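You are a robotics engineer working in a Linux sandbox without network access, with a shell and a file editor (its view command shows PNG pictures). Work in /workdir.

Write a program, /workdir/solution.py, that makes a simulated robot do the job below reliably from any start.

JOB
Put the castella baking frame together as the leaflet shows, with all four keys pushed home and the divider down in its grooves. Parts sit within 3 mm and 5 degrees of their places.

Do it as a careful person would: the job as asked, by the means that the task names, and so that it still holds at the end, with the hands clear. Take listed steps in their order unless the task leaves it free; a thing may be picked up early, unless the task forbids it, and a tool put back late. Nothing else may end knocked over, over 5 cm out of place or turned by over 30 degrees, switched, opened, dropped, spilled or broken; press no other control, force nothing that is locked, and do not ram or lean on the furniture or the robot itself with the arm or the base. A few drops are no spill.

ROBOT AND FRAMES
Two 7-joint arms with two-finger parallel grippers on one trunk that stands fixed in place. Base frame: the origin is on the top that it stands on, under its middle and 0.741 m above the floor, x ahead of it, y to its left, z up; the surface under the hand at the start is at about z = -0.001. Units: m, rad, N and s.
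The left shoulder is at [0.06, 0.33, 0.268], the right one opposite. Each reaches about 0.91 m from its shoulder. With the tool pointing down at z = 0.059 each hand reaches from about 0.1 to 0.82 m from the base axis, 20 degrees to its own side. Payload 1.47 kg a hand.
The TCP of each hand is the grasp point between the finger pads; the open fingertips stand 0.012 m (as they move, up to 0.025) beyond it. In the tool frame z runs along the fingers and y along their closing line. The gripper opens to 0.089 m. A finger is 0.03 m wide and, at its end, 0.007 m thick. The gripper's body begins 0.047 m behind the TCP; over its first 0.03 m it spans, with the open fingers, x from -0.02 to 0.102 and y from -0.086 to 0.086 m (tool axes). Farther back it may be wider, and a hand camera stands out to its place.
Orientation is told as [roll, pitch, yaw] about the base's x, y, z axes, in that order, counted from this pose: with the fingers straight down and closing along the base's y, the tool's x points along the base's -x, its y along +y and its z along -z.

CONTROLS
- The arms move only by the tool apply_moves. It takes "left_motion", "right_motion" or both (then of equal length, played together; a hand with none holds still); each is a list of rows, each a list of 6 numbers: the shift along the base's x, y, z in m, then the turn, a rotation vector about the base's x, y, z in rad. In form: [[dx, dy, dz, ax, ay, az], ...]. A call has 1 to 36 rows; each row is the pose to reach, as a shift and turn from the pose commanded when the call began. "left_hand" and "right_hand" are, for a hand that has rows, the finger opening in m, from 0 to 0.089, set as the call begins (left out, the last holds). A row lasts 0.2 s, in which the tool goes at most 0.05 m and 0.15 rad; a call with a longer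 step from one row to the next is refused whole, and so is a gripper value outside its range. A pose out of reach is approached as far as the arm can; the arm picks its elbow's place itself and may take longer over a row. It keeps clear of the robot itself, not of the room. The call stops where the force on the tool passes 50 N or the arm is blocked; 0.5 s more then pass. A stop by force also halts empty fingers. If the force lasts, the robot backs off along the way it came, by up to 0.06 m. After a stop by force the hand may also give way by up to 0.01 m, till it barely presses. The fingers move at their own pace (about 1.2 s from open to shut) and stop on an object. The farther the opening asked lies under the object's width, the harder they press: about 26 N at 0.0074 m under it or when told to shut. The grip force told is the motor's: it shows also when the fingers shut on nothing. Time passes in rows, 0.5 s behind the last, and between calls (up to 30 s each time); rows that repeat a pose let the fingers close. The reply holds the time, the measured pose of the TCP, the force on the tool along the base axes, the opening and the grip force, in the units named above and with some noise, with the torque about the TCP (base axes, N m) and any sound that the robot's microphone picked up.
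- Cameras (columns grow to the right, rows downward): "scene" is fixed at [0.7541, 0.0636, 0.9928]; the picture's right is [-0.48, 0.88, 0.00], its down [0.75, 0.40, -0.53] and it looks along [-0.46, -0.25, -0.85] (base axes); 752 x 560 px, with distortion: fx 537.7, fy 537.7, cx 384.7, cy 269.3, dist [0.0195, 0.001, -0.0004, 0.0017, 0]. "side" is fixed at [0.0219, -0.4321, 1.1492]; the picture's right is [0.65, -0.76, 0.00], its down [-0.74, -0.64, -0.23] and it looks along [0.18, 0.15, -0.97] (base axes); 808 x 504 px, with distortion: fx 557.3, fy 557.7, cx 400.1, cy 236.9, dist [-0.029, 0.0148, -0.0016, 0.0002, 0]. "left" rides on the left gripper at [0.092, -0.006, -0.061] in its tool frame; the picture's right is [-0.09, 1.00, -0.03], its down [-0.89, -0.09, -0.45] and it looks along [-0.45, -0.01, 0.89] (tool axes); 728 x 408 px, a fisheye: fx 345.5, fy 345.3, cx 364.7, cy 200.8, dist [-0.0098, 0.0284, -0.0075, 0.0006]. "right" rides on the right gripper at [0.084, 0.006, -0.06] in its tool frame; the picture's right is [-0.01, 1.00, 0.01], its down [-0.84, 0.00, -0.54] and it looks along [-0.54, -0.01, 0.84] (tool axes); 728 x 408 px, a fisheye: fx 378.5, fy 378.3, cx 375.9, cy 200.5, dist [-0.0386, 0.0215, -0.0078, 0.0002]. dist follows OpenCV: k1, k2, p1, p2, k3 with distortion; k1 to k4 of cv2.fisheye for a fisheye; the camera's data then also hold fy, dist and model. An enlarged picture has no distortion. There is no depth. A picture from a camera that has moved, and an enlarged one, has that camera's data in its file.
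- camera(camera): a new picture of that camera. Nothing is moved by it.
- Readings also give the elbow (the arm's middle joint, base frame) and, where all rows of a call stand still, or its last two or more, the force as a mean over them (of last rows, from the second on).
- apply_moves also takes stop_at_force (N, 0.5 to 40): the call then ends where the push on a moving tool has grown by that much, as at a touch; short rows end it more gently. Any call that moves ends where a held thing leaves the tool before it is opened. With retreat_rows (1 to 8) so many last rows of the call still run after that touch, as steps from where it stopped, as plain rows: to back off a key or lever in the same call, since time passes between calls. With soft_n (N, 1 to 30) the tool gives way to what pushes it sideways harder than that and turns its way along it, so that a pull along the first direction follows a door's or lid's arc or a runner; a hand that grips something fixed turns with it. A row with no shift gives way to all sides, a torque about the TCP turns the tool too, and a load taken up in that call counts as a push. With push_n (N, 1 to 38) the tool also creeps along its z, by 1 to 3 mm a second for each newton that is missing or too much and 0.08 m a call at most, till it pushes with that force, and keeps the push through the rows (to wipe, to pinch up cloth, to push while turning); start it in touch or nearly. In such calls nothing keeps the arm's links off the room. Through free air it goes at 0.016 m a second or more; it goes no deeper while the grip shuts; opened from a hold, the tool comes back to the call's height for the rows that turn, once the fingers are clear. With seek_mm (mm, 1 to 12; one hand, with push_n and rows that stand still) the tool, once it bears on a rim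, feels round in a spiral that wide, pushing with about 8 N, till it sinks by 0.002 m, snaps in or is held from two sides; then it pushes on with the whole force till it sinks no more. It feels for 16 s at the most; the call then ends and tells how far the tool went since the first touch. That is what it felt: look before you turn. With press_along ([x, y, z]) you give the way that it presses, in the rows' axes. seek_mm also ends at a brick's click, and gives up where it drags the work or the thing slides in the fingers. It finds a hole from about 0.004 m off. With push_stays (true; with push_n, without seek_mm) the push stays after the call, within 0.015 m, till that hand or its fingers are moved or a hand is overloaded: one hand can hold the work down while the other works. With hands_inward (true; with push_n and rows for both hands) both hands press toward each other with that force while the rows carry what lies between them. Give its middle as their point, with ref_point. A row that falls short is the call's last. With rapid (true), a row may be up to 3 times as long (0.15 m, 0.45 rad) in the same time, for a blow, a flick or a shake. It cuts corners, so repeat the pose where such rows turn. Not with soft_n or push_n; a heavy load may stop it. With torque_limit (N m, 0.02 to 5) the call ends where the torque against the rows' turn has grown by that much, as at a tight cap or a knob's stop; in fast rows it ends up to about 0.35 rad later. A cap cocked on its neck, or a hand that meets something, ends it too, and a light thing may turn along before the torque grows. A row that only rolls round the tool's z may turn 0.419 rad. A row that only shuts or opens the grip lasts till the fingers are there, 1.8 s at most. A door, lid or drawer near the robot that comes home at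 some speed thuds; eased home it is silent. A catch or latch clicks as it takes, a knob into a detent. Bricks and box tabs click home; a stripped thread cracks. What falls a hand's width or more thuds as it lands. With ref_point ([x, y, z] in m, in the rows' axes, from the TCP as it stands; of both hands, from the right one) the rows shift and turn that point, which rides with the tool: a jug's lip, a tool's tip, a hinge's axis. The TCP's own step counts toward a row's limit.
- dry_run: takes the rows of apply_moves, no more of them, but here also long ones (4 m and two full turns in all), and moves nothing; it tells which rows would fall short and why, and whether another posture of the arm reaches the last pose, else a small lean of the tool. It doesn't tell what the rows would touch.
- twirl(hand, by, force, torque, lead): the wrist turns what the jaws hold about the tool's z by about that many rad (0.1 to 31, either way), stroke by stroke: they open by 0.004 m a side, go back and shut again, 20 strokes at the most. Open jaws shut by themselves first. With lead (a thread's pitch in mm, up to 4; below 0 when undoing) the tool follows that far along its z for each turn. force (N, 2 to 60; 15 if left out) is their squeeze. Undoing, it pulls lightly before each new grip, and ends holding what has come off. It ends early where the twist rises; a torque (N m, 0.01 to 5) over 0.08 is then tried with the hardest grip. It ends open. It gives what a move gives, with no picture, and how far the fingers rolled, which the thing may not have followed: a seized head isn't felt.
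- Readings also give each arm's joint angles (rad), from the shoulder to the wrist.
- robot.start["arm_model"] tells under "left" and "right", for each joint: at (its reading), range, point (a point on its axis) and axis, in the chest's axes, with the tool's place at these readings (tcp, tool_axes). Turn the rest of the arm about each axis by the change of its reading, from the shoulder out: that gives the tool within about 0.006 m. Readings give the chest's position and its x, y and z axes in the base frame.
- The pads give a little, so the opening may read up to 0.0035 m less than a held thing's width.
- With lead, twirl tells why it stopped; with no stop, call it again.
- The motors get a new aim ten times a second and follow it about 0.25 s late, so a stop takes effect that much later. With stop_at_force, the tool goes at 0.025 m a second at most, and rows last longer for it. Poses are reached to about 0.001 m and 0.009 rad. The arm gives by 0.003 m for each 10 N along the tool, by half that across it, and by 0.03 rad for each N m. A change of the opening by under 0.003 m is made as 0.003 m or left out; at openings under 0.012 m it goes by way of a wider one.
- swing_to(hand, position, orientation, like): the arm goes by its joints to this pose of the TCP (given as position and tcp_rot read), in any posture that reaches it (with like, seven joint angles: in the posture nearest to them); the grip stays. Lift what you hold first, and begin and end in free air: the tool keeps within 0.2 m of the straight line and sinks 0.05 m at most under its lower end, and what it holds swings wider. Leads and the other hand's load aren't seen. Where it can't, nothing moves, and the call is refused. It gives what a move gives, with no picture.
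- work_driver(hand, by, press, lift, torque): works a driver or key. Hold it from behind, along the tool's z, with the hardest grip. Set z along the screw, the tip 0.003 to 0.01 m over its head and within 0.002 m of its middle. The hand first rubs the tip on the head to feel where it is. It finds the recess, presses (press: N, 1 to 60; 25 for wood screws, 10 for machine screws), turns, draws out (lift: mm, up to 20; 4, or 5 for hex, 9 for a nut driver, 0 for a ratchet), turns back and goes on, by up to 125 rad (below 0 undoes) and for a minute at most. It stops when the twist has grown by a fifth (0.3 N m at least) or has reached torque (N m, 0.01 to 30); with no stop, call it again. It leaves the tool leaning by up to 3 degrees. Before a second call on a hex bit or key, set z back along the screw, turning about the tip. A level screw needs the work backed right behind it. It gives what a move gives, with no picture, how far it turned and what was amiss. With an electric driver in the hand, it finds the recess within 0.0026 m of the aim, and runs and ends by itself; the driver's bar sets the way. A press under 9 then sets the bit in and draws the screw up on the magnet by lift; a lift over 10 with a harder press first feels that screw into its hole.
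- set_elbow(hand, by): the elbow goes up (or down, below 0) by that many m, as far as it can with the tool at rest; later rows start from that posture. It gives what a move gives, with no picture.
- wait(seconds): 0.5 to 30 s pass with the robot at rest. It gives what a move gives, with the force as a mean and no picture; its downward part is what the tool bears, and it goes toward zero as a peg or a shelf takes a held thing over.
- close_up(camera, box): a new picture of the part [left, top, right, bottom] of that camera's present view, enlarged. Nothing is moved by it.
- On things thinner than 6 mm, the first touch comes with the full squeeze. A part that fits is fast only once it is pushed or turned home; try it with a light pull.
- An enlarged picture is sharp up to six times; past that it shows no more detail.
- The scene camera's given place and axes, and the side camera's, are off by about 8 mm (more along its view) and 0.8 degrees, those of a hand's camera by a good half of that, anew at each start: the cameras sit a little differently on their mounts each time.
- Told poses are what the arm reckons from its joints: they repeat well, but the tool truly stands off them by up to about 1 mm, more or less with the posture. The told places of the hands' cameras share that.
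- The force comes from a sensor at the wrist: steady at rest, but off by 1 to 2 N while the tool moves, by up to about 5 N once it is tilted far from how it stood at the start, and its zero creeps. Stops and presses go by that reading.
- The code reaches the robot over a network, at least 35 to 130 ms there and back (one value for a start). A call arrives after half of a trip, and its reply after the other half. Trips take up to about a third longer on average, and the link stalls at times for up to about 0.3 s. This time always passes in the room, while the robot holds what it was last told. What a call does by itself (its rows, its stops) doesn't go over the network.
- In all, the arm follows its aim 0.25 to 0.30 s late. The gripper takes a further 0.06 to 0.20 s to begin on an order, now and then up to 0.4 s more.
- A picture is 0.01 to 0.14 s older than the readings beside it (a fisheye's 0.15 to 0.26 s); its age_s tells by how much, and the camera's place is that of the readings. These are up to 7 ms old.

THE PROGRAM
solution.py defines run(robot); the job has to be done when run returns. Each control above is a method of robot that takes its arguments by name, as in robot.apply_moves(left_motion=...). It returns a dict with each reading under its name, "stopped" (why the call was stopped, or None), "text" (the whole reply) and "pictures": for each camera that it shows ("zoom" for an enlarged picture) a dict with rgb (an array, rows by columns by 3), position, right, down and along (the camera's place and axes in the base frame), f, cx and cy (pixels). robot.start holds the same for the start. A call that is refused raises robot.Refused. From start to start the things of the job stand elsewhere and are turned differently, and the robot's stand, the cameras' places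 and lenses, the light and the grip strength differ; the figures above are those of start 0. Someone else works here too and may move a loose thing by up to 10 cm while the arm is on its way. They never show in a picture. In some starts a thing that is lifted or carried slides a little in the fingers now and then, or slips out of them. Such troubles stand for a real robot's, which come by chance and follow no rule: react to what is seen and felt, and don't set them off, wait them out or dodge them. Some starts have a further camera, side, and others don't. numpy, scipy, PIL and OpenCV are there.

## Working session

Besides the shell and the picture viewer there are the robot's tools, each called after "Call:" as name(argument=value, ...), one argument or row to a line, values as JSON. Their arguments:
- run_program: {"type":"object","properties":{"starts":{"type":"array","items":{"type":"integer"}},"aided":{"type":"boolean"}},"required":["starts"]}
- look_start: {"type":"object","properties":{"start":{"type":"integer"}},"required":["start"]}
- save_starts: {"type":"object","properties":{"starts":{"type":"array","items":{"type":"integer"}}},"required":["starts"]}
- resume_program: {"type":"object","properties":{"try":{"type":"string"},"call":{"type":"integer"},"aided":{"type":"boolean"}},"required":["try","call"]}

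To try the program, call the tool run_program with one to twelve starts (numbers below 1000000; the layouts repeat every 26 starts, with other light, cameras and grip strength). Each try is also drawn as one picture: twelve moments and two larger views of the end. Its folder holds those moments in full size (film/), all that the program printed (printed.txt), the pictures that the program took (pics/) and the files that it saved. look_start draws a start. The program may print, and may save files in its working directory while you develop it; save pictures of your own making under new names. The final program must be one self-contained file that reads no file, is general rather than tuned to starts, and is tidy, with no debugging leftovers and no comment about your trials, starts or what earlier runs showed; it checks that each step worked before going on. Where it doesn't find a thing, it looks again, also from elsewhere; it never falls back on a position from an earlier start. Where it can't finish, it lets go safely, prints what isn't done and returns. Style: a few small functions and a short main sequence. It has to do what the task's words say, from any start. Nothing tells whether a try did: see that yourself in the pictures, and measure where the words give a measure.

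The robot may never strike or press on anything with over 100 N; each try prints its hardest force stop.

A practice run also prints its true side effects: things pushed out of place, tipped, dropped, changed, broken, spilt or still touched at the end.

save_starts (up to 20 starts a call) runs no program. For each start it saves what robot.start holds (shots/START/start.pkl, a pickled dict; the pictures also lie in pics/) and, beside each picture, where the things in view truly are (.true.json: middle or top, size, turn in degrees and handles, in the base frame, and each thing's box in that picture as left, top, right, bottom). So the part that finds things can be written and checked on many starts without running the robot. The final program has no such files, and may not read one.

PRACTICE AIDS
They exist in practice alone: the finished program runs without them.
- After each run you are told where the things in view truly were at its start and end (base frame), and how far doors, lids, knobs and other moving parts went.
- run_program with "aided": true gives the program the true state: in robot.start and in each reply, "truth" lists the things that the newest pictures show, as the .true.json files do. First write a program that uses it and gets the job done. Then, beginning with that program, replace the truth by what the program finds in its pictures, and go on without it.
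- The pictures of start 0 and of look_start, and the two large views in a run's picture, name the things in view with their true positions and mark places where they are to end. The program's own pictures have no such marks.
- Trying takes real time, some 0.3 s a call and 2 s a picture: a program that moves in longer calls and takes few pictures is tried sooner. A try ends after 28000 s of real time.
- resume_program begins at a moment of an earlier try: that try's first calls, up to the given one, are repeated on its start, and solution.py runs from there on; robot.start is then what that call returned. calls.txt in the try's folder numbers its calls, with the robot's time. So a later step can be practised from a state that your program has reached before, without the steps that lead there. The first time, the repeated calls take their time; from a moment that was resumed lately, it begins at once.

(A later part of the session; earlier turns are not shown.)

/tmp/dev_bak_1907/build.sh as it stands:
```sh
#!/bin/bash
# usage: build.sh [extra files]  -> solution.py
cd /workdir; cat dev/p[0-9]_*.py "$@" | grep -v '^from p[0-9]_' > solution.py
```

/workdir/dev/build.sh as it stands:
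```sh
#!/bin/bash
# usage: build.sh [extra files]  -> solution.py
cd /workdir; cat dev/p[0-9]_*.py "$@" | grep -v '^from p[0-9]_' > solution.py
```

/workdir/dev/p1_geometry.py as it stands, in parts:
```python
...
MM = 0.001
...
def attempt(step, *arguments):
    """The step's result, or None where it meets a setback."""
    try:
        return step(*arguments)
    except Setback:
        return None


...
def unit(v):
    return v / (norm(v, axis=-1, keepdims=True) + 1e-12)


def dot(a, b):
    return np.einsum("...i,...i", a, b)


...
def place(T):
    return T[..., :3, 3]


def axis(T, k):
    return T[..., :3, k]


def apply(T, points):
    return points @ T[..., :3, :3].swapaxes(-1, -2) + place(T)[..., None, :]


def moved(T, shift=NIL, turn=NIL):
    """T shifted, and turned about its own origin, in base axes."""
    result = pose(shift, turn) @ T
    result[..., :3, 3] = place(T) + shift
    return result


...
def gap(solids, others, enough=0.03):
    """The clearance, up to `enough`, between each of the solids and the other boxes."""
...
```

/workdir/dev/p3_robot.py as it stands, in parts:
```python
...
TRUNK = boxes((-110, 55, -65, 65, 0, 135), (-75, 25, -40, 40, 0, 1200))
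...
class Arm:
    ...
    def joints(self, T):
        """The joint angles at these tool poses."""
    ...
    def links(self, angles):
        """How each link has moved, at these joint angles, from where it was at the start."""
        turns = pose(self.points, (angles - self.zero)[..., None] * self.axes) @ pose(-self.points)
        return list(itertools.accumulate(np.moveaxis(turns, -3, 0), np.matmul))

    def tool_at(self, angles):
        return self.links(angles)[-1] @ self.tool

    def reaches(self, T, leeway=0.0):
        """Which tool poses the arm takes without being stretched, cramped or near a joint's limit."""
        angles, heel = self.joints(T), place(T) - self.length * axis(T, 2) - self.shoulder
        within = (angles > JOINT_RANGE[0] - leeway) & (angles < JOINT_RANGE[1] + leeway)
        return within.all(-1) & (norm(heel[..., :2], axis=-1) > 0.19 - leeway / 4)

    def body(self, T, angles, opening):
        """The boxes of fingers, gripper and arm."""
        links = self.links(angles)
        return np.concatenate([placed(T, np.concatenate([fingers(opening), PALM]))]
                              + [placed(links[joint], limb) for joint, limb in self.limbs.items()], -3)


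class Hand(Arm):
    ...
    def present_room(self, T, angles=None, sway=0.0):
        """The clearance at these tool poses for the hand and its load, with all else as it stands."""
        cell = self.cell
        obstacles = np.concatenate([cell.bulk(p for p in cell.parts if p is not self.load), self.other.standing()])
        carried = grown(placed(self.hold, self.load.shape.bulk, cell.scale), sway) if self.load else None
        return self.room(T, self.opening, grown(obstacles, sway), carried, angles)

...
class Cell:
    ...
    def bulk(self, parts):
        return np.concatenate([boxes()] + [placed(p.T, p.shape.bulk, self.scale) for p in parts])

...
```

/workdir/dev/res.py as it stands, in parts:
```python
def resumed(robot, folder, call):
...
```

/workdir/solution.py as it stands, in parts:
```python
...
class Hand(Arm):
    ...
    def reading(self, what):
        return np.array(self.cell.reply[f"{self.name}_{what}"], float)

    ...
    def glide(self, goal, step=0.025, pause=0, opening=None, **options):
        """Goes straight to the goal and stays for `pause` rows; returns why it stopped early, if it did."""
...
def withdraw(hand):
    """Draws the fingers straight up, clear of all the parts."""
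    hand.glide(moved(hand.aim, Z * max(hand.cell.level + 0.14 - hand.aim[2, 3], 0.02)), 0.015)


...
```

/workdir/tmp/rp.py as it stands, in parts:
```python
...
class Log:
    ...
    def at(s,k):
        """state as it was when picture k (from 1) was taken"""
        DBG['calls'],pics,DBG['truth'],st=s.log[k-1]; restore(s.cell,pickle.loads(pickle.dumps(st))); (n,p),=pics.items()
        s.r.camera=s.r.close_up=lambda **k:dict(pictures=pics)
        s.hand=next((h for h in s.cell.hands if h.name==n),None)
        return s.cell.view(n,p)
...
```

```bash
cd /workdir && cat tmp/rp.py | head -60; head -c 600 runs/029_start58/calls.txt; echo; sed -n '150,160p;215,224p;318,340p' runs/029_start58/calls.txt | cut -c1-260
```

```text
"""replay of logged pictures with the present code"""
import sys,pickle,time,subprocess,types,os,glob; sys.path[:0]=['tmp']
src=subprocess.run("cat dev/p[0-9]_*.py dev/dbg.py | grep -v '^from p[0-9]_'",shell=True,capture_output=True,text=True).stdout
fn=f'/tmp/sol_{os.getpid()}.py'; open(fn,'w').write(src)
S=types.ModuleType('S'); exec(compile(src,fn,'exec'),S.__dict__); globals().update({k:v for k,v in S.__dict__.items() if not k.startswith('__')})
class R: pass
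class Log:
    def __init__(s,run):
        s.r=R(); s.r.start,s.log=pickle.load(open(glob.glob(f'runs/{run}/log.pkl')[0],'rb')); s.cell=Cell(s.r)
    def at(s,k):
        """state as it was when picture k (from 1) was taken"""
        DBG['calls'],pics,DBG['truth'],st=s.log[k-1]; restore(s.cell,pickle.loads(pickle.dumps(st))); (n,p),=pics.items()
        s.r.camera=s.r.close_up=lambda **k:dict(pictures=pics)
        s.hand=next((h for h in s.cell.hands if h.name==n),None)
        return s.cell.view(n,p)
def show(cell,v,k=2,parts=None,crop=True,pad=15,dots=True):
    im=cv2.resize(v.lens['rgb'][...,::-1].copy(),None,fx=k,fy=k,interpolation=cv2.INTER_CUBIC); S=cell.solid(cell.parts); Q=[]
    for p in parts or cell.parts:
        P=apply(p.T,p.shape.points*cell.scale); q=(v.project(P[v.sees(P,S)])[0]+.5)*k-.5; Q+=list(q)
        for x in q if dots else (): cv2.circle(im,tuple((x*16).round().astype(int)),16,(255,255,0),-1,cv2.LINE_AA,4)
    if crop and len(Q):
        a=(np.min(Q,0)-pad*k).clip(0).astype(int); b=(np.max(Q,0)+pad*k).astype(int); im=im[a[1]:b[1],a[0]:b[0]]
    return im
def sheet(ims,n=3,W=500,H=400,out='tmp/a.jpg'):
    c=np.zeros((H*((len(ims)+n-1)//n),W*n,3),np.uint8)
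    for i,im in enumerate(ims):
        f=min(W/im.shape[1],H/im.shape[0]); im=cv2.resize(im,(int(im.shape[1]*f),int(im.shape[0]*f)),interpolation=cv2.INTER_AREA if f<1 else cv2.INTER_CUBIC)
        c[i//n*H:i//n*H+im.shape[0],i%n*W:i%n*W+im.shape[1]]=im
    cv2.imwrite(out,c)
1 2.5 s swing_to
2 4.7 s swing_to
3 7.0 s swing_to
4 9.8 s apply_moves
5 11.6 s swing_to
6 13.7 s swing_to
7 20.4 s apply_moves
8 20.5 s camera
9 23.3 s swing_to
10 23.4 s camera
11 25.1 s swing_to
12 25.2 s camera
13 28.3 s swing_to
14 28.4 s camera
15 30.5 s swing_to
16 30.7 s camera
17 34.5 s swing_to
18 37.2 s swing_to
19 39.8 s swing_to
20 39.9 s camera
21 42.8 s swing_to
22 42.9 s camera
23 45.0 s swing_to
24 45.1 s camera
25 47.8 s swing_to
26 47.9 s camera
27 50.1 s swing_to
28 50.3 s camera
29 53.3 s swing_to
30 56.4 s swing_to
31 56.5 s camera
32 56.7 s camera
33 81.6 s swing_to
34 8
150 319.1 s swing_to
151 320.6 s swing_to
152 320.7 s camera
153 324.2 s apply_moves
154 327.0 s swing_to
155 329.0 s swing_to
156 332.8 s apply_moves
157 335.3 s swing_to
158 338.3 s apply_moves
159 342.0 s swing_to
160 342.1 s camera
215 452.0 s apply_moves
216 454.5 s swing_to
217 457.0 s swing_to
218 459.5 s apply_moves
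219 460.3 s apply_moves
220 467.6 s apply_moves
221 469.7 s apply_moves
222 470.8 s swing_to
223 470.9 s camera
224 477.1 s swing_to
318 706.5 s apply_moves
319 709.0 s swing_to
320 711.5 s swing_to
321 714.0 s apply_moves
322 714.8 s apply_moves
323 723.4 s apply_moves
324 725.5 s apply_moves
325 730.7 s swing_to
326 733.0 s swing_to
327 733.1 s camera
328 736.5 s apply_moves
329 742.5 s swing_to
330 743.5 s swing_to
331 756.1 s apply_moves
332 756.3 s camera
333 761.7 s apply_moves
334 763.7 s swing_to
335 765.9 s swing_to
336 769.5 s apply_moves
337 771.8 s apply_moves
338 778.7 s swing_to
339 780.9 s swing_to
340 781.0 s camera
```

```bash
cd /workdir && cat dev/res.py dev/x8.py; cat tmp/cont.py; ls runs/029_start58 runs/029_start58/film
```

```text
def resumed(robot, folder, call):
    start, log = pickle.load(open(f'/workdir/runs/{folder}/log.pkl', 'rb'))
    now, robot.start = robot.start, start
    robot.robot.start = start
    cell = Cell(robot)
    restore(cell, [e for e in log if e[0] <= call][-1][3])
    cell.reply = now
    for h in cell.hands:
        if h.load:
            h.width, h.loose_width = h.opening, h.opening + 0.018
    if cell.base:
        cell.site = np.concatenate([seat.zone(cell) for seat in (*WALLS, MIDDLE)])
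    DBG['calls'] = call
    return cell


def _run(robot):
    cell = resumed(robot, '024_start8', 299)
    hand = cell.hands[0]
    key = min(cell.of(KEY), key=lambda k: norm(place(k.T) - place(hand.T)))
    hand.aim = hand.T
    hand.load, hand.hold, hand.width, hand.loose_width = key, inv(hand.T) @ key.T, hand.opening, 0.03
    key.resting = False
    tr = Hand.take_reply
    def take_reply(h, reply, goal):
        r = tr(h, reply, goal)
        print(h.name, 'goal', place(goal) / MM, h.joints(goal), 'is', place(h.T) / MM, h.angles, h.reading('ft_force'), reply['text'][:200].split('\n')[0])
        return r
    Hand.take_reply = take_reply
    seat = [s for s in KEYS if not s.holds(cell)][0]
    print(place(hand.other.T), hand.other.angles)
    attempt(lower_into, hand, seat, lambda: key_hole(cell, seat), ((2, 75), (1, 46), (0.7, 32)))
    robot.camera(camera='scene')
"""usage: cont.py run call  - goes on kinematically from the state at the last picture up to that call"""
from fake import *
import glob
def state(run,call):
    start,log=pickle.load(open(f'runs/{run}/log.pkl','rb')); r=Fake(0); r.start=start
    st=[e for e in log if e[0]<=call][-1][3]; c=Cell(r); restore(c,st); r.r=dict(st['reply']); r.r['stopped']=None
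    for h in c.hands:
        if h.load: h.width=h.opening; h.loose_width=h.opening+.018
    S.look=S.find_again=lambda *a,**k:None
    if c.base: c.site=np.concatenate([seat.zone(c) for seat in (*WALLS,MIDDLE)])
    return c
def rest(c):
    find_frame(c); lay_first_side(c); join(c,ENDS); join(c,[SECOND_SIDE]); insert_keys(c); insert_divider(c)
def explain(h,goal):
    c=h.cell; print(h.name,h.angles,h.joints(goal),place(h.aim),place(goal),h.other.angles)
    for rise in (0,.08,.15):
      first,last=h.joints(moved(h.aim,Z*rise)),h.joints(moved(goal,Z*rise))
      for tuck,share in ((0,.5),(1,.5),(-1,.5)):
        middle = first + share * (last - first)
        middle[1:6] += abs(tuck) * ((TUCKED if tuck > 0 else STRETCHED) - middle)[1:6]
        A=np.r_[np.linspace(first,middle,8),np.linspace(middle,last,8)]
        B=h.body(h.tool_at(A),A,h.opening)
        if h.load: B=np.concatenate([B,placed(h.tool_at(A)@h.hold,h.load.shape.bulk,c.scale)],1)
        for nm,O in dict(leaf=c.furniture[:1],pillar=c.furniture[1:2],wall=c.furniture[2:],trunk=TRUNK,col=h.other.column,other=h.other.standing(),parts=c.bulk(p for p in c.parts if p is not h.load)).items():
            g=gap(B,O)
            if g.min()<.004: print(rise,tuck,share,nm,*(g/MM).round().astype(int),'box',gap(B[g.argmin()][:,None],O).argmin())
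orig=Hand.travel
def travel(h,goal):
    try: return orig(h,goal)
    except Setback as e:
        print(e); explain(h,goal); sys.exit()
if __name__=='__main__':
    Hand.travel=travel
    rest(state(sys.argv[1],int(sys.argv[2])))
runs/029_start58:
calls.txt
film
film.png
log.pkl
notes.txt
pics
printed.txt
solution.py

runs/029_start58/film:
00_0s.png
01_40s.png
02_100s.png
03_154s.png
04_222s.png
05_345s.png
06_440s.png
07_694s.png
08_779s.png
09_879s.png
10_1033s.png
11_1124s.png
```

```bash
cd /workdir && cat > tmp/e.py <<'E'
from rp import *
L=Log('029_start58')
for k,(call,pics,tr,st) in enumerate(L.log,1):
    if 140<=call<=162 or 205<call<236 or 325<=call<=370:
        r=st['reply']; print(k,call,list(pics),np.array(r['left_joint angles']),np.array(r['left_position'])*1000, np.array(r['right_joint angles']))
E
PYTHONPATH=$PYTHONPATH:tmp python tmp/e.py | sed -E 's/ +/ /g'
```

```text
34 152 ['left'] [ 0.89 0.23 0.02 1.84 -0.5 1.4 2.31] [429.3 35.9 211.4] [-0.99 -0.62 -0.01 2.19 -0.01 1.57 0.01]
35 160 ['left'] [ 1.25 -0.23 0.09 2.07 -0.07 1.82 2.5 ] [140.1 61.5 298.5] [-0.99 -0.62 -0.01 2.19 -0.01 1.57 0.01]
36 162 ['left'] [ 0.29 0.12 -0.04 1.7 0.13 1.5 0.67] [507.2 186.4 288. ] [-0.99 -0.62 -0.01 2.19 -0.01 1.57 0.01]
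51 206 ['right'] [-0.17 0.13 -0.04 1.44 0. 1.57 0. ] [558.9 431. 382.3] [ 0.98 0.63 0. 0.95 -0.01 1.57 0.68]
52 208 ['right'] [-0.17 0.13 -0.04 1.44 0. 1.57 0. ] [559. 430.9 382.3] [ 0.7 0.55 -0. 1.11 0.27 1.03 -0.48]
53 210 ['right'] [-0.17 0.13 -0.04 1.44 0. 1.57 0. ] [558.9 431. 382.3] [ 0.61 0.61 0.04 1.2 0.31 0.88 -2.32]
54 213 ['scene'] [-0.17 0.13 -0.04 1.44 0. 1.57 0. ] [558.9 430.7 382.6] [-0.99 -0.62 -0.01 2.19 -0.01 1.57 0.01]
55 214 ['side'] [-0.17 0.13 -0.04 1.44 0. 1.57 0. ] [558.9 430.7 382.6] [-0.99 -0.62 -0.01 2.19 -0.01 1.57 0.01]
56 223 ['left'] [ 1.29 -0.2 0.04 2.24 -0.3 1.57 2.64] [201.8 60.6 236. ] [-0.99 -0.62 -0.01 2.19 -0.01 1.57 0. ]
57 225 ['left'] [ 1.24 0.07 -0.01 2. 0. 1.66 -2.1 ] [170.7 9.3 215.3] [-0.99 -0.62 -0.01 2.19 -0.01 1.57 0. ]
58 230 ['right'] [-0.16 0.13 -0.04 1.44 0. 1.57 -0.01] [558.8 431. 382.6] [ 1.11 0.05 0.26 2.14 -0.34 1.06 2.45]
59 232 ['right'] [-0.16 0.13 -0.04 1.44 0. 1.57 -0.01] [558.8 431. 382.5] [ 1.18 0.05 0.2 2.13 -0.15 1.1 -2.33]
82 327 ['right'] [ 0.85 -0.21 -0.14 2.54 -0.55 1.23 2.46] [341.6 225.7 147.4] [0.67 0.58 0.02 1.38 0.47 1.46 2.48]
83 332 ['right'] [ 0.85 -0.21 -0.14 2.54 -0.55 1.23 2.46] [341.7 225.4 147.4] [ 1.21 -0.63 -0.08 2.8 0.68 0.36 -2.29]
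84 340 ['right'] [ 0.85 -0.21 -0.14 2.54 -0.55 1.23 2.46] [341.6 225.4 147.3] [ 1.12 -0.61 0.06 2.22 0.04 1.53 2.42]
85 344 ['right'] [ 0.85 -0.21 -0.14 2.54 -0.55 1.23 2.46] [341.7 225.4 147.3] [0.56 0.36 0.03 1.35 0.34 1.45 0.7 ]
86 346 ['right'] [ 0.85 -0.21 -0.14 2.54 -0.55 1.23 2.46] [341.7 225.5 147.3] [ 0.68 0.64 0.04 1.04 0.39 1.13 -0.88]
87 348 ['right'] [ 0.85 -0.21 -0.14 2.54 -0.55 1.23 2.46] [341.7 225.4 147.3] [ 0.62 0.72 0.03 1.03 0.3 0.93 -2.3 ]
88 351 ['scene'] [ 0.85 -0.21 -0.14 2.54 -0.55 1.23 2.46] [341.7 225.4 147.3] [-0.98 -0.62 -0.01 2.2 -0.01 1.56 0.01]
89 352 ['side'] [ 0.85 -0.21 -0.14 2.54 -0.55 1.23 2.46] [341.7 225.4 147.3] [-0.98 -0.62 -0.01 2.2 -0.01 1.56 0.01]
90 355 ['right'] [ 0.85 -0.21 -0.14 2.54 -0.55 1.23 2.46] [341.6 225.5 147.3] [ 1.24 -0.57 0.01 2.27 0.01 1.45 2.5 ]
91 359 ['right'] [ 0.85 -0.21 -0.14 2.54 -0.55 1.23 2.46] [341.7 225.4 147.3] [0.57 0.43 0.03 1.26 0.34 1.46 0.72]
92 361 ['right'] [ 0.85 -0.21 -0.14 2.54 -0.55 1.23 2.46] [341.7 225.5 147.3] [ 0.69 0.7 0.04 0.85 0.37 1.24 -0.83]
93 363 ['right'] [ 0.85 -0.21 -0.14 2.54 -0.55 1.23 2.46] [341.7 225.4 147.3] [ 0.58 0.54 0.01 1.29 0.37 0.87 -2.4 ]
94 366 ['scene'] [ 0.85 -0.21 -0.14 2.54 -0.55 1.23 2.46] [341.7 225.4 147.3] [-0.99 -0.62 -0.01 2.19 -0.01 1.57 0.01]
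95 367 ['side'] [ 0.85 -0.21 -0.14 2.54 -0.55 1.23 2.46] [341.7 225.4 147.3] [-0.99 -0.62 -0.01 2.19 -0.01 1.57 0.01]
```

```bash
cd /workdir && cat > tmp/e.py <<'E'
from rp import *
for run,k,qs in (('029_start58',34,[[0.17,-0.2,-0.27,1.41,-0.07,1.94,0.07]]),('029_start32',34,[[0.06,-0.28,-0.19,1.62,-0.06,1.8,0.06],[0.59,-0.38,0.02,2.09,-0.07,1.6,1.52],[0.31,-0.72,0.1,2.63,-0.09,0.77,0.27],[0.41,-0.63,0.14,2.29,-0.02,1.19,0.66],[0.46,-0.54,0.17,1.99,-0.01,1.51,0.89],[0.53,-0.47,0.17,1.87,-0.02,1.63,1.06],[0.75,-0.37,0.03,1.74,-0.07,2.02,1.72]])):
    L=Log(run); L.at(k); c=L.cell; h=c.hands[0]
    print(run, c.furniture[1,3],c.furniture[1,4], place(c.board), axis(c.board,0))
    for q in map(np.array,qs):
        T=h.tool_at(q); B=h.body(T,q,.04); q0=h.joints(T); B0=h.body(T,q0,.04)
        print(place(T),q0,[ (gap(B[i:i+1],c.furniture[1:],.1)/MM).round() for i in (-3,-2,-1)],[ (gap(B0[i:i+1 or None],c.furniture[1:],.1)/MM).round() for i in (-3,-2,-1)], gap(B,c.furniture[:1],.1))
E
sed -i 's/B\[i:i+1\]/B[i:i+1 or None]/' tmp/e.py; PYTHONPATH=$PYTHONPATH:tmp python tmp/e.py | sed -E 's/ +/ /g; s/np.float64//g'; sed -n 150,166p runs/029_start32/calls.txt
```

```text
029_start58 [0.09 0.58 0.76] [0.12 0.12 0.76] [0.45 0.17 0.01] [0.97 0.26 0. ]
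[0.42 0.39 0.51] [-0.17 -0.19 -0. 1.41 -0.02 1.94 0.01] [(78.0), (-16.0), (32.0)] [(85.0), (4.0), (52.0)] 0.020484747365117073
029_start32 [0.09 0.58 0.76] [0.12 0.12 0.76] [0.46 0.17 0.01] [0.97 0.26 0. ]
[0.42 0.4 0.47] [-0.19 -0.27 -0. 1.62 -0.01 1.8 0. ] [(72.0), (-17.0), (32.0)] [(78.0), (4.0), (52.0)] 0.019893111661076546
[0.33 0.16 0.33] [ 0.62 -0.38 -0. 2.09 -0.08 1.6 1.53] [(100.0), (-46.0), (1.0)] [(100.0), (-48.0), (-1.0)] 0.034397199749946594
[0.41 0.2 0.29] [ 0.42 -0.72 -0. 2.63 -0.2 0.78 0.35] [(100.0), (-15.0), (21.0)] [(100.0), (-31.0), (17.0)] 0.029850158840417862
[0.37 0.15 0.37] [ 0.61 -0.62 -0. 2.29 -0.13 1.2 0.76] [(100.0), (-22.0), (13.0)] [(100.0), (-48.0), (-0.0)] 0.03170269727706909
[0.34 0.12 0.43] [ 0.72 -0.53 -0. 1.99 -0.12 1.52 0.99] [(100.0), (-28.0), (8.0)] [(100.0), (-60.0), (-12.0)] 0.03262145817279816
[0.32 0.11 0.45] [ 0.79 -0.46 -0. 1.87 -0.11 1.64 1.15] [(100.0), (-39.0), (3.0)] [(100.0), (-67.0), (-19.0)] 0.03375658392906189
[0.27 0.15 0.45] [ 0.79 -0.37 -0. 1.74 -0.08 2.02 1.73] [(100.0), (-51.0), (-15.0)] [(100.0), (-53.0), (-19.0)] 0.036966271698474884
150 338.2 s apply_moves
151 340.2 s apply_moves
152 341.5 s apply_moves
153 342.9 s apply_moves
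154 344.8 s apply_moves
155 346.7 s apply_moves
156 349.2 s swing_to
157 351.6 s swing_to
158 353.5 s swing_to
159 353.6 s camera
160 358.2 s apply_moves
161 360.9 s swing_to
162 362.7 s swing_to
163 367.4 s apply_moves
164 368.3 s swing_to
165 371.4 s apply_moves
166 373.2 s apply_moves
```

```bash
cd /workdir && cat tmp/see.py; python tmp/see.py 029_start58 213 214 351 352
```

```text
"""usage: see.py run call[,call..] [shape|all] [zoom]  - logged pictures with the belief held when they were taken"""
from rp import *
ims=[]; L=Log(sys.argv[1]); calls=eval(sys.argv[2]+','); what=(sys.argv+['all'])[3]
for k,e in enumerate(L.log):
    if e[0] in calls:
        v=L.at(k+1); c=L.cell
        ims.append(show(c,v,2,[p for p in c.parts if what in p.shape.name] or None,crop=what!='all',pad=25))
sheet(ims,min(2,len(ims)),800,450)
```

```bash
cd /workdir && cat > tmp/e.py <<'E'
from rp import *
L=Log('029_start58'); L.at(34); F0=L.cell.furniture.copy()
L.at(83); c=L.cell; h=c.hands[0]
print(c.furniture[1,4]-F0[1,4])
for F in (c.furniture.copy(),F0):
    c.furniture=F
    print('room',h.present_room(h.aim),h.joints(h.aim), h.reaches(h.aim,.12))
    B=h.body(h.aim,h.joints(h.aim),h.opening)
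    for nm,O in dict(leaf=c.furniture[:1],pillar=c.furniture[1:2],wall=c.furniture[2:],trunk=TRUNK,parts=c.bulk(c.parts)).items(): print(nm,(gap(B[:,None],O)/MM).round())
    g=moved(h.aim,np.array([.15,-.1,.1])); print(bool(attempt(h.route,g)))
E
PYTHONPATH=$PYTHONPATH:tmp python tmp/e.py | sed -E 's/ +/ /g; s/np.float64//g'; python tmp/see.py 029_start58 213,214,223,327
```

```text
[0. 0. 0.]
room -0.015444100834429264 [ 0.71 -0.21 -0. 2.55 -0.53 1.21 2.44] True
leaf [30. 30. 30. 30. 30. 30. 30. 30. 30. 30. 30. 30. 30. 30. 30.]
pillar [ 30. 30. 30. 30. 30. 30. 30. 30. 30. 30. 30. 30. 30. -15. 25.]
wall [30. 30. 30. 30. 30. 30. 30. 30. 30. 30. 30. 30. 30. 30. 30.]
trunk [30. 30. 30. 30. 30. 30. 30. 30. 30. 30. 30. 30. 30. 30. 30.]
parts [30. 30. 30. 30. 30. 30. 30. 30. 30. 30. 30. 30. 30. 30. 30.]
False
room -0.015444100834429264 [ 0.71 -0.21 -0. 2.55 -0.53 1.21 2.44] True
leaf [30. 30. 30. 30. 30. 30. 30. 30. 30. 30. 30. 30. 30. 30. 30.]
pillar [ 30. 30. 30. 30. 30. 30. 30. 30. 30. 30. 30. 30. 30. -15. 25.]
wall [30. 30. 30. 30. 30. 30. 30. 30. 30. 30. 30. 30. 30. 30. 30.]
trunk [30. 30. 30. 30. 30. 30. 30. 30. 30. 30. 30. 30. 30. 30. 30.]
parts [30. 30. 30. 30. 30. 30. 30. 30. 30. 30. 30. 30. 30. 30. 30.]
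False
```

View /workdir/tmp/a.jpg

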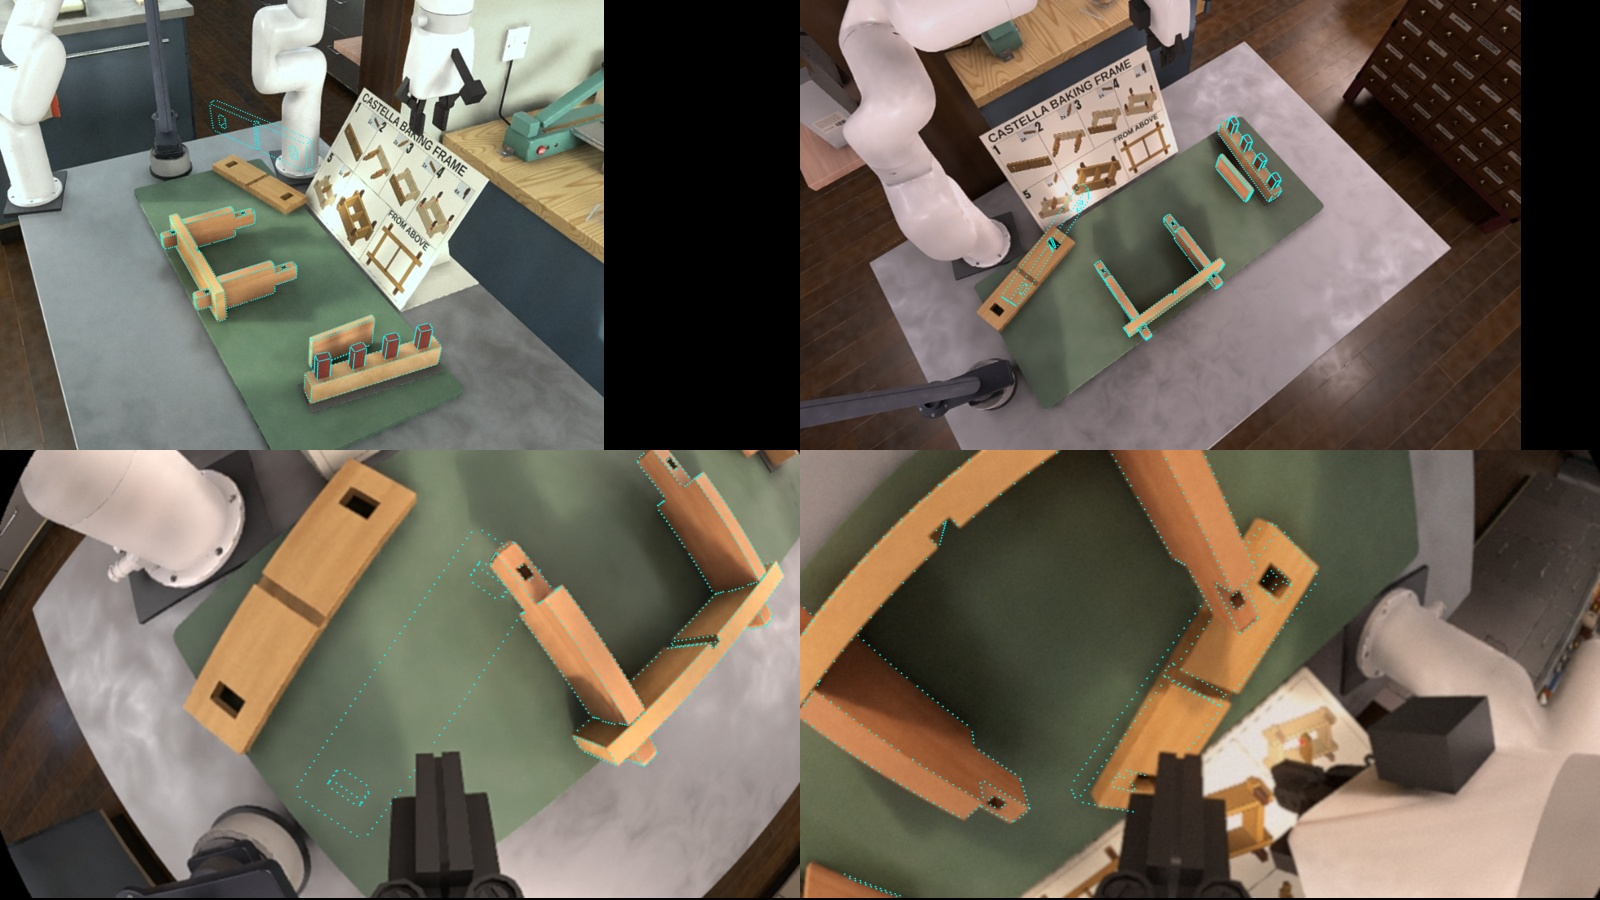

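```bash
cd /workdir && cat > dev/x9.py <<'E'


def _run(robot):
    cell = resumed(robot, '029_start58', 217)
    hand = cell.hands[0]
    hand.aim = hand.T
    def say(t):
        print(t, place(hand.T) / MM, (place(hand.aim) - place(hand.T)) / MM, hand.reading('ft_force'), hand.angles, str(cell.reply['stopped'])[:30])
    say('start')
    hand.glide(moved(hand.aim, -0.032 * Z), 0.003, stop_at_force=3); say('touch')
    hand.glide(moved(hand.aim, -1.5 * MM * Z)); say('press')
    for k in range(4):
        hand.glide(moved(hand.aim, np.array([0.007, -0.011, 0])), 0.004, stop_at_force=10); say('drag')
    print([t['centre'] for t in robot.camera(camera='side')['truth'] if 'long' in t['name']])
    for k in range(4):
        hand.glide(moved(hand.aim, np.array([0.007, -0.011, 0])), 0.004, push_n=8, press_along=[0, 0, -1]); hand.aim = hand.T; say('push')
        print(cell.reply['text'][:300].split('\n')[0])
    print([t['centre'] for t in robot.camera(camera='side')['truth'] if 'long' in t['name']])
E
dev/build.sh dev/dbg.py dev/res.py dev/x9.py; sed -i 's/\[-14:\]/[-24:]/' solution.py
```

```text
(no output)
```

Call:
resume_program(
  try="029_start58",
  call=217,
  aided=true,
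)

```text
start 58: the program ran to its end; ended at 473 s after 12 calls; force stops 0; side effects: castella board is still touched; picture: runs/030_start58/film.png
truly, at the start (base frame, m): long frame side middle [0.474, 0.322, 0.04], turned -174.0 degrees; short frame end middle [0.55, 0.232, 0.04], turned 135.0 degrees; long frame side middle [0.144, 0.157, 0.04], turned -125.0 degrees; loaf divider middle [0.706, 0.264, 0.04], turned 15.0 degrees; frame key middle [0.752, 0.39, 0.055], turned -171.0 degrees; frame key middle [0.762, 0.33, 0.055], turned -171.0 degrees; short frame end middle [0.326, 0.129, 0.04], turned 125.0 degrees; frame key middle [0.772, 0.269, 0.055], turned -171.0 degrees; frame key middle [0.781, 0.209, 0.055], turned -176.0 degrees; leaflet middle [0.385, 0.448, 0.125], turned 15.0 degrees; green prep board middle [0.458, 0.177, -0.001], turned 15.0 degrees; bag sealer power button middle [0.307, 0.841, 0.133], slid to -0.0 (shut 0.0, open 0.004)
truly, at the end (base frame, m): long frame side middle [0.451, 0.032, 0.04], turned 15.0 degrees; short frame end middle [0.531, 0.122, 0.04], turned 15.0 degrees; long frame side middle [0.14, 0.204, 0.014], turned -147.0 degrees; loaf divider middle [0.706, 0.264, 0.04], turned 15.0 degrees; frame key middle [0.752, 0.39, 0.055], turned -171.0 degrees; frame key middle [0.762, 0.33, 0.055], turned -171.0 degrees; short frame end middle [0.336, 0.069, 0.04], turned -165.0 degrees; frame key middle [0.772, 0.269, 0.055], turned -171.0 degrees; frame key middle [0.781, 0.209, 0.055], turned -176.0 degrees; green prep board middle [0.458, 0.177, -0.001], turned 15.0 degrees; leaflet middle [0.385, 0.45, 0.125], turned 14.0 degrees; black prep board middle [0.506, -0.001, -0.271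], turned 15.0 degrees; wooden assortment box middle [0.513, -0.029, -0.253], turned 15.0 degrees
truly, parts that move: bag sealer power button slides from 0 (shut) to 4 (open) mm: -0 at the start, -0 to -0 on the way, -0 at the end
start [150.2 186.5  71. ] [0. 0. 0.] [-0.3  0.   0.6] [ 1.24 -0.25  0.05  2.83 -0.24  1.13  2.89] None
touch [150.9 185.8  50.8] [0. 0. 0.] [-0.4  0.1  1.6] [ 1.23 -0.17  0.06  2.83 -0.26  1.04  2.92] stopped in row 9 (left hand): 
press [150.9 185.8  50.8] [ 0.   0.  -1.5] [-0.6  0.8  4.7] [ 1.23 -0.17  0.06  2.83 -0.26  1.04  2.92] None
drag [157.8 175.6  49.5] [ 0.1 -0.8 -0.2] [-0.2  0.   0.6] [ 1.22 -0.12  0.06  2.8  -0.27  1.04  2.91] None
drag [165.2 164.6  49.4] [-0.3 -0.8 -0.1] [-0.5  0.1  0.5] [ 1.21 -0.09  0.05  2.75 -0.28  1.04  2.91] None
drag [172.  152.6  49.5] [-0.1  0.2 -0.2] [-0.5  0.2  0.8] [ 1.2  -0.04  0.05  2.71 -0.29  1.05  2.9 ] None
drag [178.8 142.6  49. ] [ 0.1 -0.8  0.3] [-0.4 -0.3  0.5] [ 1.19 -0.01  0.05  2.67 -0.29  1.05  2.9 ] None
[[0.451, 0.032, 0.04], [0.14, 0.204, 0.014]]
push [186.6 130.9  41.8] [0. 0. 0.] [-0.4  0.3  0.9] [ 1.18  0.05  0.04  2.62 -0.31  1.03  2.9 ] None
t: 468.0
push [193.3 119.6  34.1] [0. 0. 0.] [-0.5  0.   0.9] [ 1.18  0.11  0.04  2.58 -0.32  1.02  2.9 ] None
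t: 469.5
push [199.  109.7  33.2] [0. 0. 0.] [-2.3  2.1  5.7] [ 1.18  0.14  0.04  2.53 -0.32  1.03  2.9 ] None
t: 470.9
push [206.1  98.8  33.2] [0. 0. 0.] [-3.7  3.1  8.6] [ 1.17  0.18  0.04  2.49 -0.32  1.04  2.89] None
t: 472.4
[[0.451, 0.032, 0.04], [0.14, 0.204, 0.014]]
calls 229 pictures 2 real 774 cpu 1
```

```bash
cd /workdir && cat > dev/x9.py <<'E'


def _run(robot):
    cell = resumed(robot, '029_start58', 217)
    hand = cell.hands[0]
    hand.aim = hand.T
    def say(t):
        print(t, place(hand.T) / MM, (place(hand.aim) - place(hand.T)) / MM, hand.reading('ft_force'), hand.angles, str(cell.reply['stopped'])[:80])
    say('start')
    hand.glide(moved(hand.aim, -0.032 * Z), 0.003, stop_at_force=3); say('touch')
    hand.glide(hand.aim, pause=4, push_n=5, press_along=[0, 0, -1]); hand.aim = hand.T; say('press')
    hand.glide(moved(hand.aim, np.array([0.07, -0.11, 0])), 0.003, push_n=5, press_along=[0, 0, -1], stop_at_force=10); hand.aim = hand.T; say('push')
    print([t['centre'] for t in robot.camera(camera='side')['truth'] if 'long' in t['name']])
    withdraw(hand)
    print([t['centre'] for t in robot.camera(camera='side')['truth'] if 'long' in t['name']])
E
dev/build.sh dev/dbg.py dev/res.py dev/x9.py; sed -i 's/\[-14:\]/[-24:]/' solution.py
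```

```text
(no output)
```

Call:
resume_program(
  try="029_start58",
  call=217,
  aided=true,
)

```text
start 58: the program ran to its end; ended at 471 s after 6 calls; force stops 0; side effects: none; picture: runs/031_start58/film.png
truly, at the start (base frame, m): long frame side middle [0.474, 0.322, 0.04], turned -174.0 degrees; short frame end middle [0.55, 0.232, 0.04], turned 135.0 degrees; long frame side middle [0.144, 0.157, 0.04], turned -125.0 degrees; loaf divider middle [0.706, 0.264, 0.04], turned 15.0 degrees; frame key middle [0.752, 0.39, 0.055], turned -171.0 degrees; frame key middle [0.762, 0.33, 0.055], turned -171.0 degrees; short frame end middle [0.326, 0.129, 0.04], turned 125.0 degrees; frame key middle [0.772, 0.269, 0.055], turned -171.0 degrees; frame key middle [0.781, 0.209, 0.055], turned -176.0 degrees; leaflet middle [0.385, 0.448, 0.125], turned 15.0 degrees; green prep board middle [0.458, 0.177, -0.001], turned 15.0 degrees; bag sealer power button middle [0.307, 0.841, 0.133], slid to -0.0 (shut 0.0, open 0.004)
truly, at the end (base frame, m): long frame side middle [0.451, 0.032, 0.04], turned 15.0 degrees; short frame end middle [0.531, 0.122, 0.04], turned 15.0 degrees; long frame side middle [0.189, 0.116, 0.014], turned -139.0 degrees; loaf divider middle [0.706, 0.264, 0.04], turned 15.0 degrees; frame key middle [0.752, 0.39, 0.055], turned -171.0 degrees; frame key middle [0.762, 0.33, 0.055], turned -171.0 degrees; short frame end middle [0.336, 0.069, 0.04], turned -165.0 degrees; frame key middle [0.772, 0.269, 0.055], turned -171.0 degrees; frame key middle [0.781, 0.209, 0.055], turned -176.0 degrees; green prep board middle [0.458, 0.177, -0.001], turned 15.0 degrees; leaflet middle [0.385, 0.45, 0.125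], turned 14.0 degrees
truly, parts that move: bag sealer power button slides from 0 (shut) to 4 (open) mm: -0 at the start, -0 to -0 on the way, -0 at the end
start [150.2 186.5  71. ] [0. 0. 0.] [-0.3  0.   0.6] [ 1.24 -0.25  0.05  2.83 -0.24  1.13  2.89] None
touch [150.8 186.   50.9] [0. 0. 0.] [0.5 0.3 2.4] [ 1.23 -0.17  0.06  2.84 -0.26  1.04  2.92] stopped in row 9 (left hand): the force on the tool changed by as much as was as
press [150.9 186.   50.6] [0. 0. 0.] [0.  1.  4.6] [ 1.23 -0.17  0.06  2.83 -0.26  1.04  2.92] None
push [221.   76.1  45.7] [0. 0. 0.] [-0.6  0.   0.7] [ 1.16  0.2   0.03  2.4  -0.32  1.1   2.86] None
[[0.451, 0.032, 0.04], [0.189, 0.116, 0.014]]
[[0.451, 0.032, 0.04], [0.189, 0.116, 0.014]]
calls 223 pictures 2 real 45 cpu 0
```

```bash
cd /workdir && sed -i 's/push_n=5/push_n=8/g; s/stop_at_force=10/stop_at_force=12/' dev/x9.py; dev/build.sh dev/dbg.py dev/res.py dev/x9.py
```

```text
(no output)
```

Call:
resume_program(
  try="029_start58",
  call=217,
  aided=true,
)

```text
start 58: the program ran to its end; ended at 471 s after 6 calls; force stops 0; side effects: none; picture: runs/032_start58/film.png
truly, at the start (base frame, m): long frame side middle [0.474, 0.322, 0.04], turned -174.0 degrees; short frame end middle [0.55, 0.232, 0.04], turned 135.0 degrees; long frame side middle [0.144, 0.157, 0.04], turned -125.0 degrees; loaf divider middle [0.706, 0.264, 0.04], turned 15.0 degrees; frame key middle [0.752, 0.39, 0.055], turned -171.0 degrees; frame key middle [0.762, 0.33, 0.055], turned -171.0 degrees; short frame end middle [0.326, 0.129, 0.04], turned 125.0 degrees; frame key middle [0.772, 0.269, 0.055], turned -171.0 degrees; frame key middle [0.781, 0.209, 0.055], turned -176.0 degrees; leaflet middle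 [0.385, 0.448, 0.125], turned 15.0 degrees; green prep board middle [0.458, 0.177, -0.001], turned 15.0 degrees; bag sealer power button middle [0.307, 0.841, 0.133], slid to -0.0 (shut 0.0, open 0.004)
truly, at the end (base frame, m): long frame side middle [0.451, 0.032, 0.04], turned 15.0 degrees; short frame end middle [0.531, 0.122, 0.04], turned 15.0 degrees; long frame side middle [0.202, 0.097, 0.014], turned -135.0 degrees; loaf divider middle [0.706, 0.264, 0.04], turned 15.0 degrees; frame key middle [0.752, 0.39, 0.055], turned -171.0 degrees; frame key middle [0.762, 0.33, 0.055], turned -171.0 degrees; short frame end middle [0.336, 0.069, 0.04], turned -165.0 degrees; frame key middle [0.772, 0.269, 0.055], turned -171.0 degrees; frame key middle [0.781, 0.209, 0.055], turned -176.0 degrees; green prep board middle [0.458, 0.177, -0.001], turned 15.0 degrees; leaflet middle [0.385, 0.45, 0.125], turned 14.0 degrees
truly, parts that move: bag sealer power button slides from 0 (shut) to 4 (open) mm: -0 at the start, -0 to -0 on the way, -0 at the end
start [150.2 186.5  71. ] [0. 0. 0.] [-0.3  0.   0.6] [ 1.24 -0.25  0.05  2.83 -0.24  1.13  2.89] None
touch [150.8 186.1  50.8] [0. 0. 0.] [-0.3  0.1  0.7] [ 1.23 -0.17  0.06  2.84 -0.26  1.04  2.92] stopped in row 9 (left hand): the force on the tool changed by as much as was as
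press [151.3 186.   50.4] [0. 0. 0.] [0.7 1.7 7.7] [ 1.23 -0.16  0.06  2.83 -0.26  1.04  2.92] None
push [220.7  75.8  48.6] [0. 0. 0.] [-2.3  2.   8.3] [ 1.16  0.2   0.04  2.39 -0.32  1.11  2.86] None
[[0.451, 0.032, 0.04], [0.202, 0.097, 0.014]]
[[0.451, 0.032, 0.04], [0.202, 0.097, 0.014]]
calls 223 pictures 2 real 45 cpu 0
```

```bash
cd /workdir && cat > tmp/e.py <<'E'
from rp import *
rows=[]
for run in sorted(glob.glob('runs/02[79]_*')):
    L=Log(run[5:]); c=L.cell
    for call,pics,tr,st in L.log:
        for h in c.hands:
            q=np.array(st['reply'][h.name+'_joint angles']); T=h.tool_at(q); q0=h.joints(T)
            e,e0=(apply(h.links(a)[2],h.points[3:4])[0] for a in (q,q0))
            out=np.cross(Z,unit((place(T)-h.shoulder)*[1,1,0]))
            rows.append((dot(e-e0,out)*1000,h.name=='left',*q))
    del L
R_=np.unique(np.round(rows,2),axis=0)
for l in (1,0):
    r=R_[R_[:,1]==l]; print(l,len(r),np.percentile(r[:,0],[0,.5,2,10,50,90,98,99.5,100])); print(r[:3],r[-5:],sep='\n')
E
PYTHONPATH=$PYTHONPATH:tmp python tmp/e.py | sed -E 's/ +/ /g'
```

```text
1 803 [-10.1 -6.88 -4.99 -2.56 0.58 3. 5.37 7.98 8.27]
[[-10.1 1. 1.2 -0.48 0.06 2.33 -0.05 1.36 2.37]
 [ -9.23 1. 1.31 -0.43 0.06 2.27 -0.02 1.67 2.56]
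 [ -8.67 1. 0.88 -0.51 0.05 2.14 0.12 1.75 2.38]]
[[ 7.98 1. 0.85 -0.21 -0.14 2.54 -0.55 1.23 2.46]
 [ 8.09 1. 0.85 -0.21 -0.14 2.54 -0.55 1.23 2.46]
 [ 8.1 1. 0.85 -0.21 -0.14 2.54 -0.55 1.23 2.46]
 [ 8.15 1. 0.85 -0.21 -0.14 2.54 -0.55 1.23 2.46]
 [ 8.27 1. 0.85 -0.21 -0.14 2.54 -0.55 1.23 2.46]]
0 819 [-13.43 -7.41 -5.2 -3.57 -1.08 2.64 7.21 9.99 15.74]
[[-13.43 0. 1.21 -0.63 -0.08 2.8 0.68 0.36 -2.29]
 [-10.72 0. 0.55 0.22 0.17 2.37 0.52 0.46 1.63]
 [ -8.79 0. 0.5 0.21 0.14 2.37 0.5 0.39 -1.24]]
[[10. 0. 1.22 -0.51 0.06 2.66 -0.11 1.26 2.72]
 [12.96 0. 1.12 -0.61 0.06 2.22 0.04 1.53 2.42]
 [15.13 0. 1.23 -0.7 0.06 2.39 0.05 1.45 2.53]
 [15.69 0. 1.13 -0.68 0.08 2.87 -0.88 0.42 -0.71]
 [15.74 0. 1.13 -0.68 0.08 2.87 -0.88 0.42 -0.71]]
```

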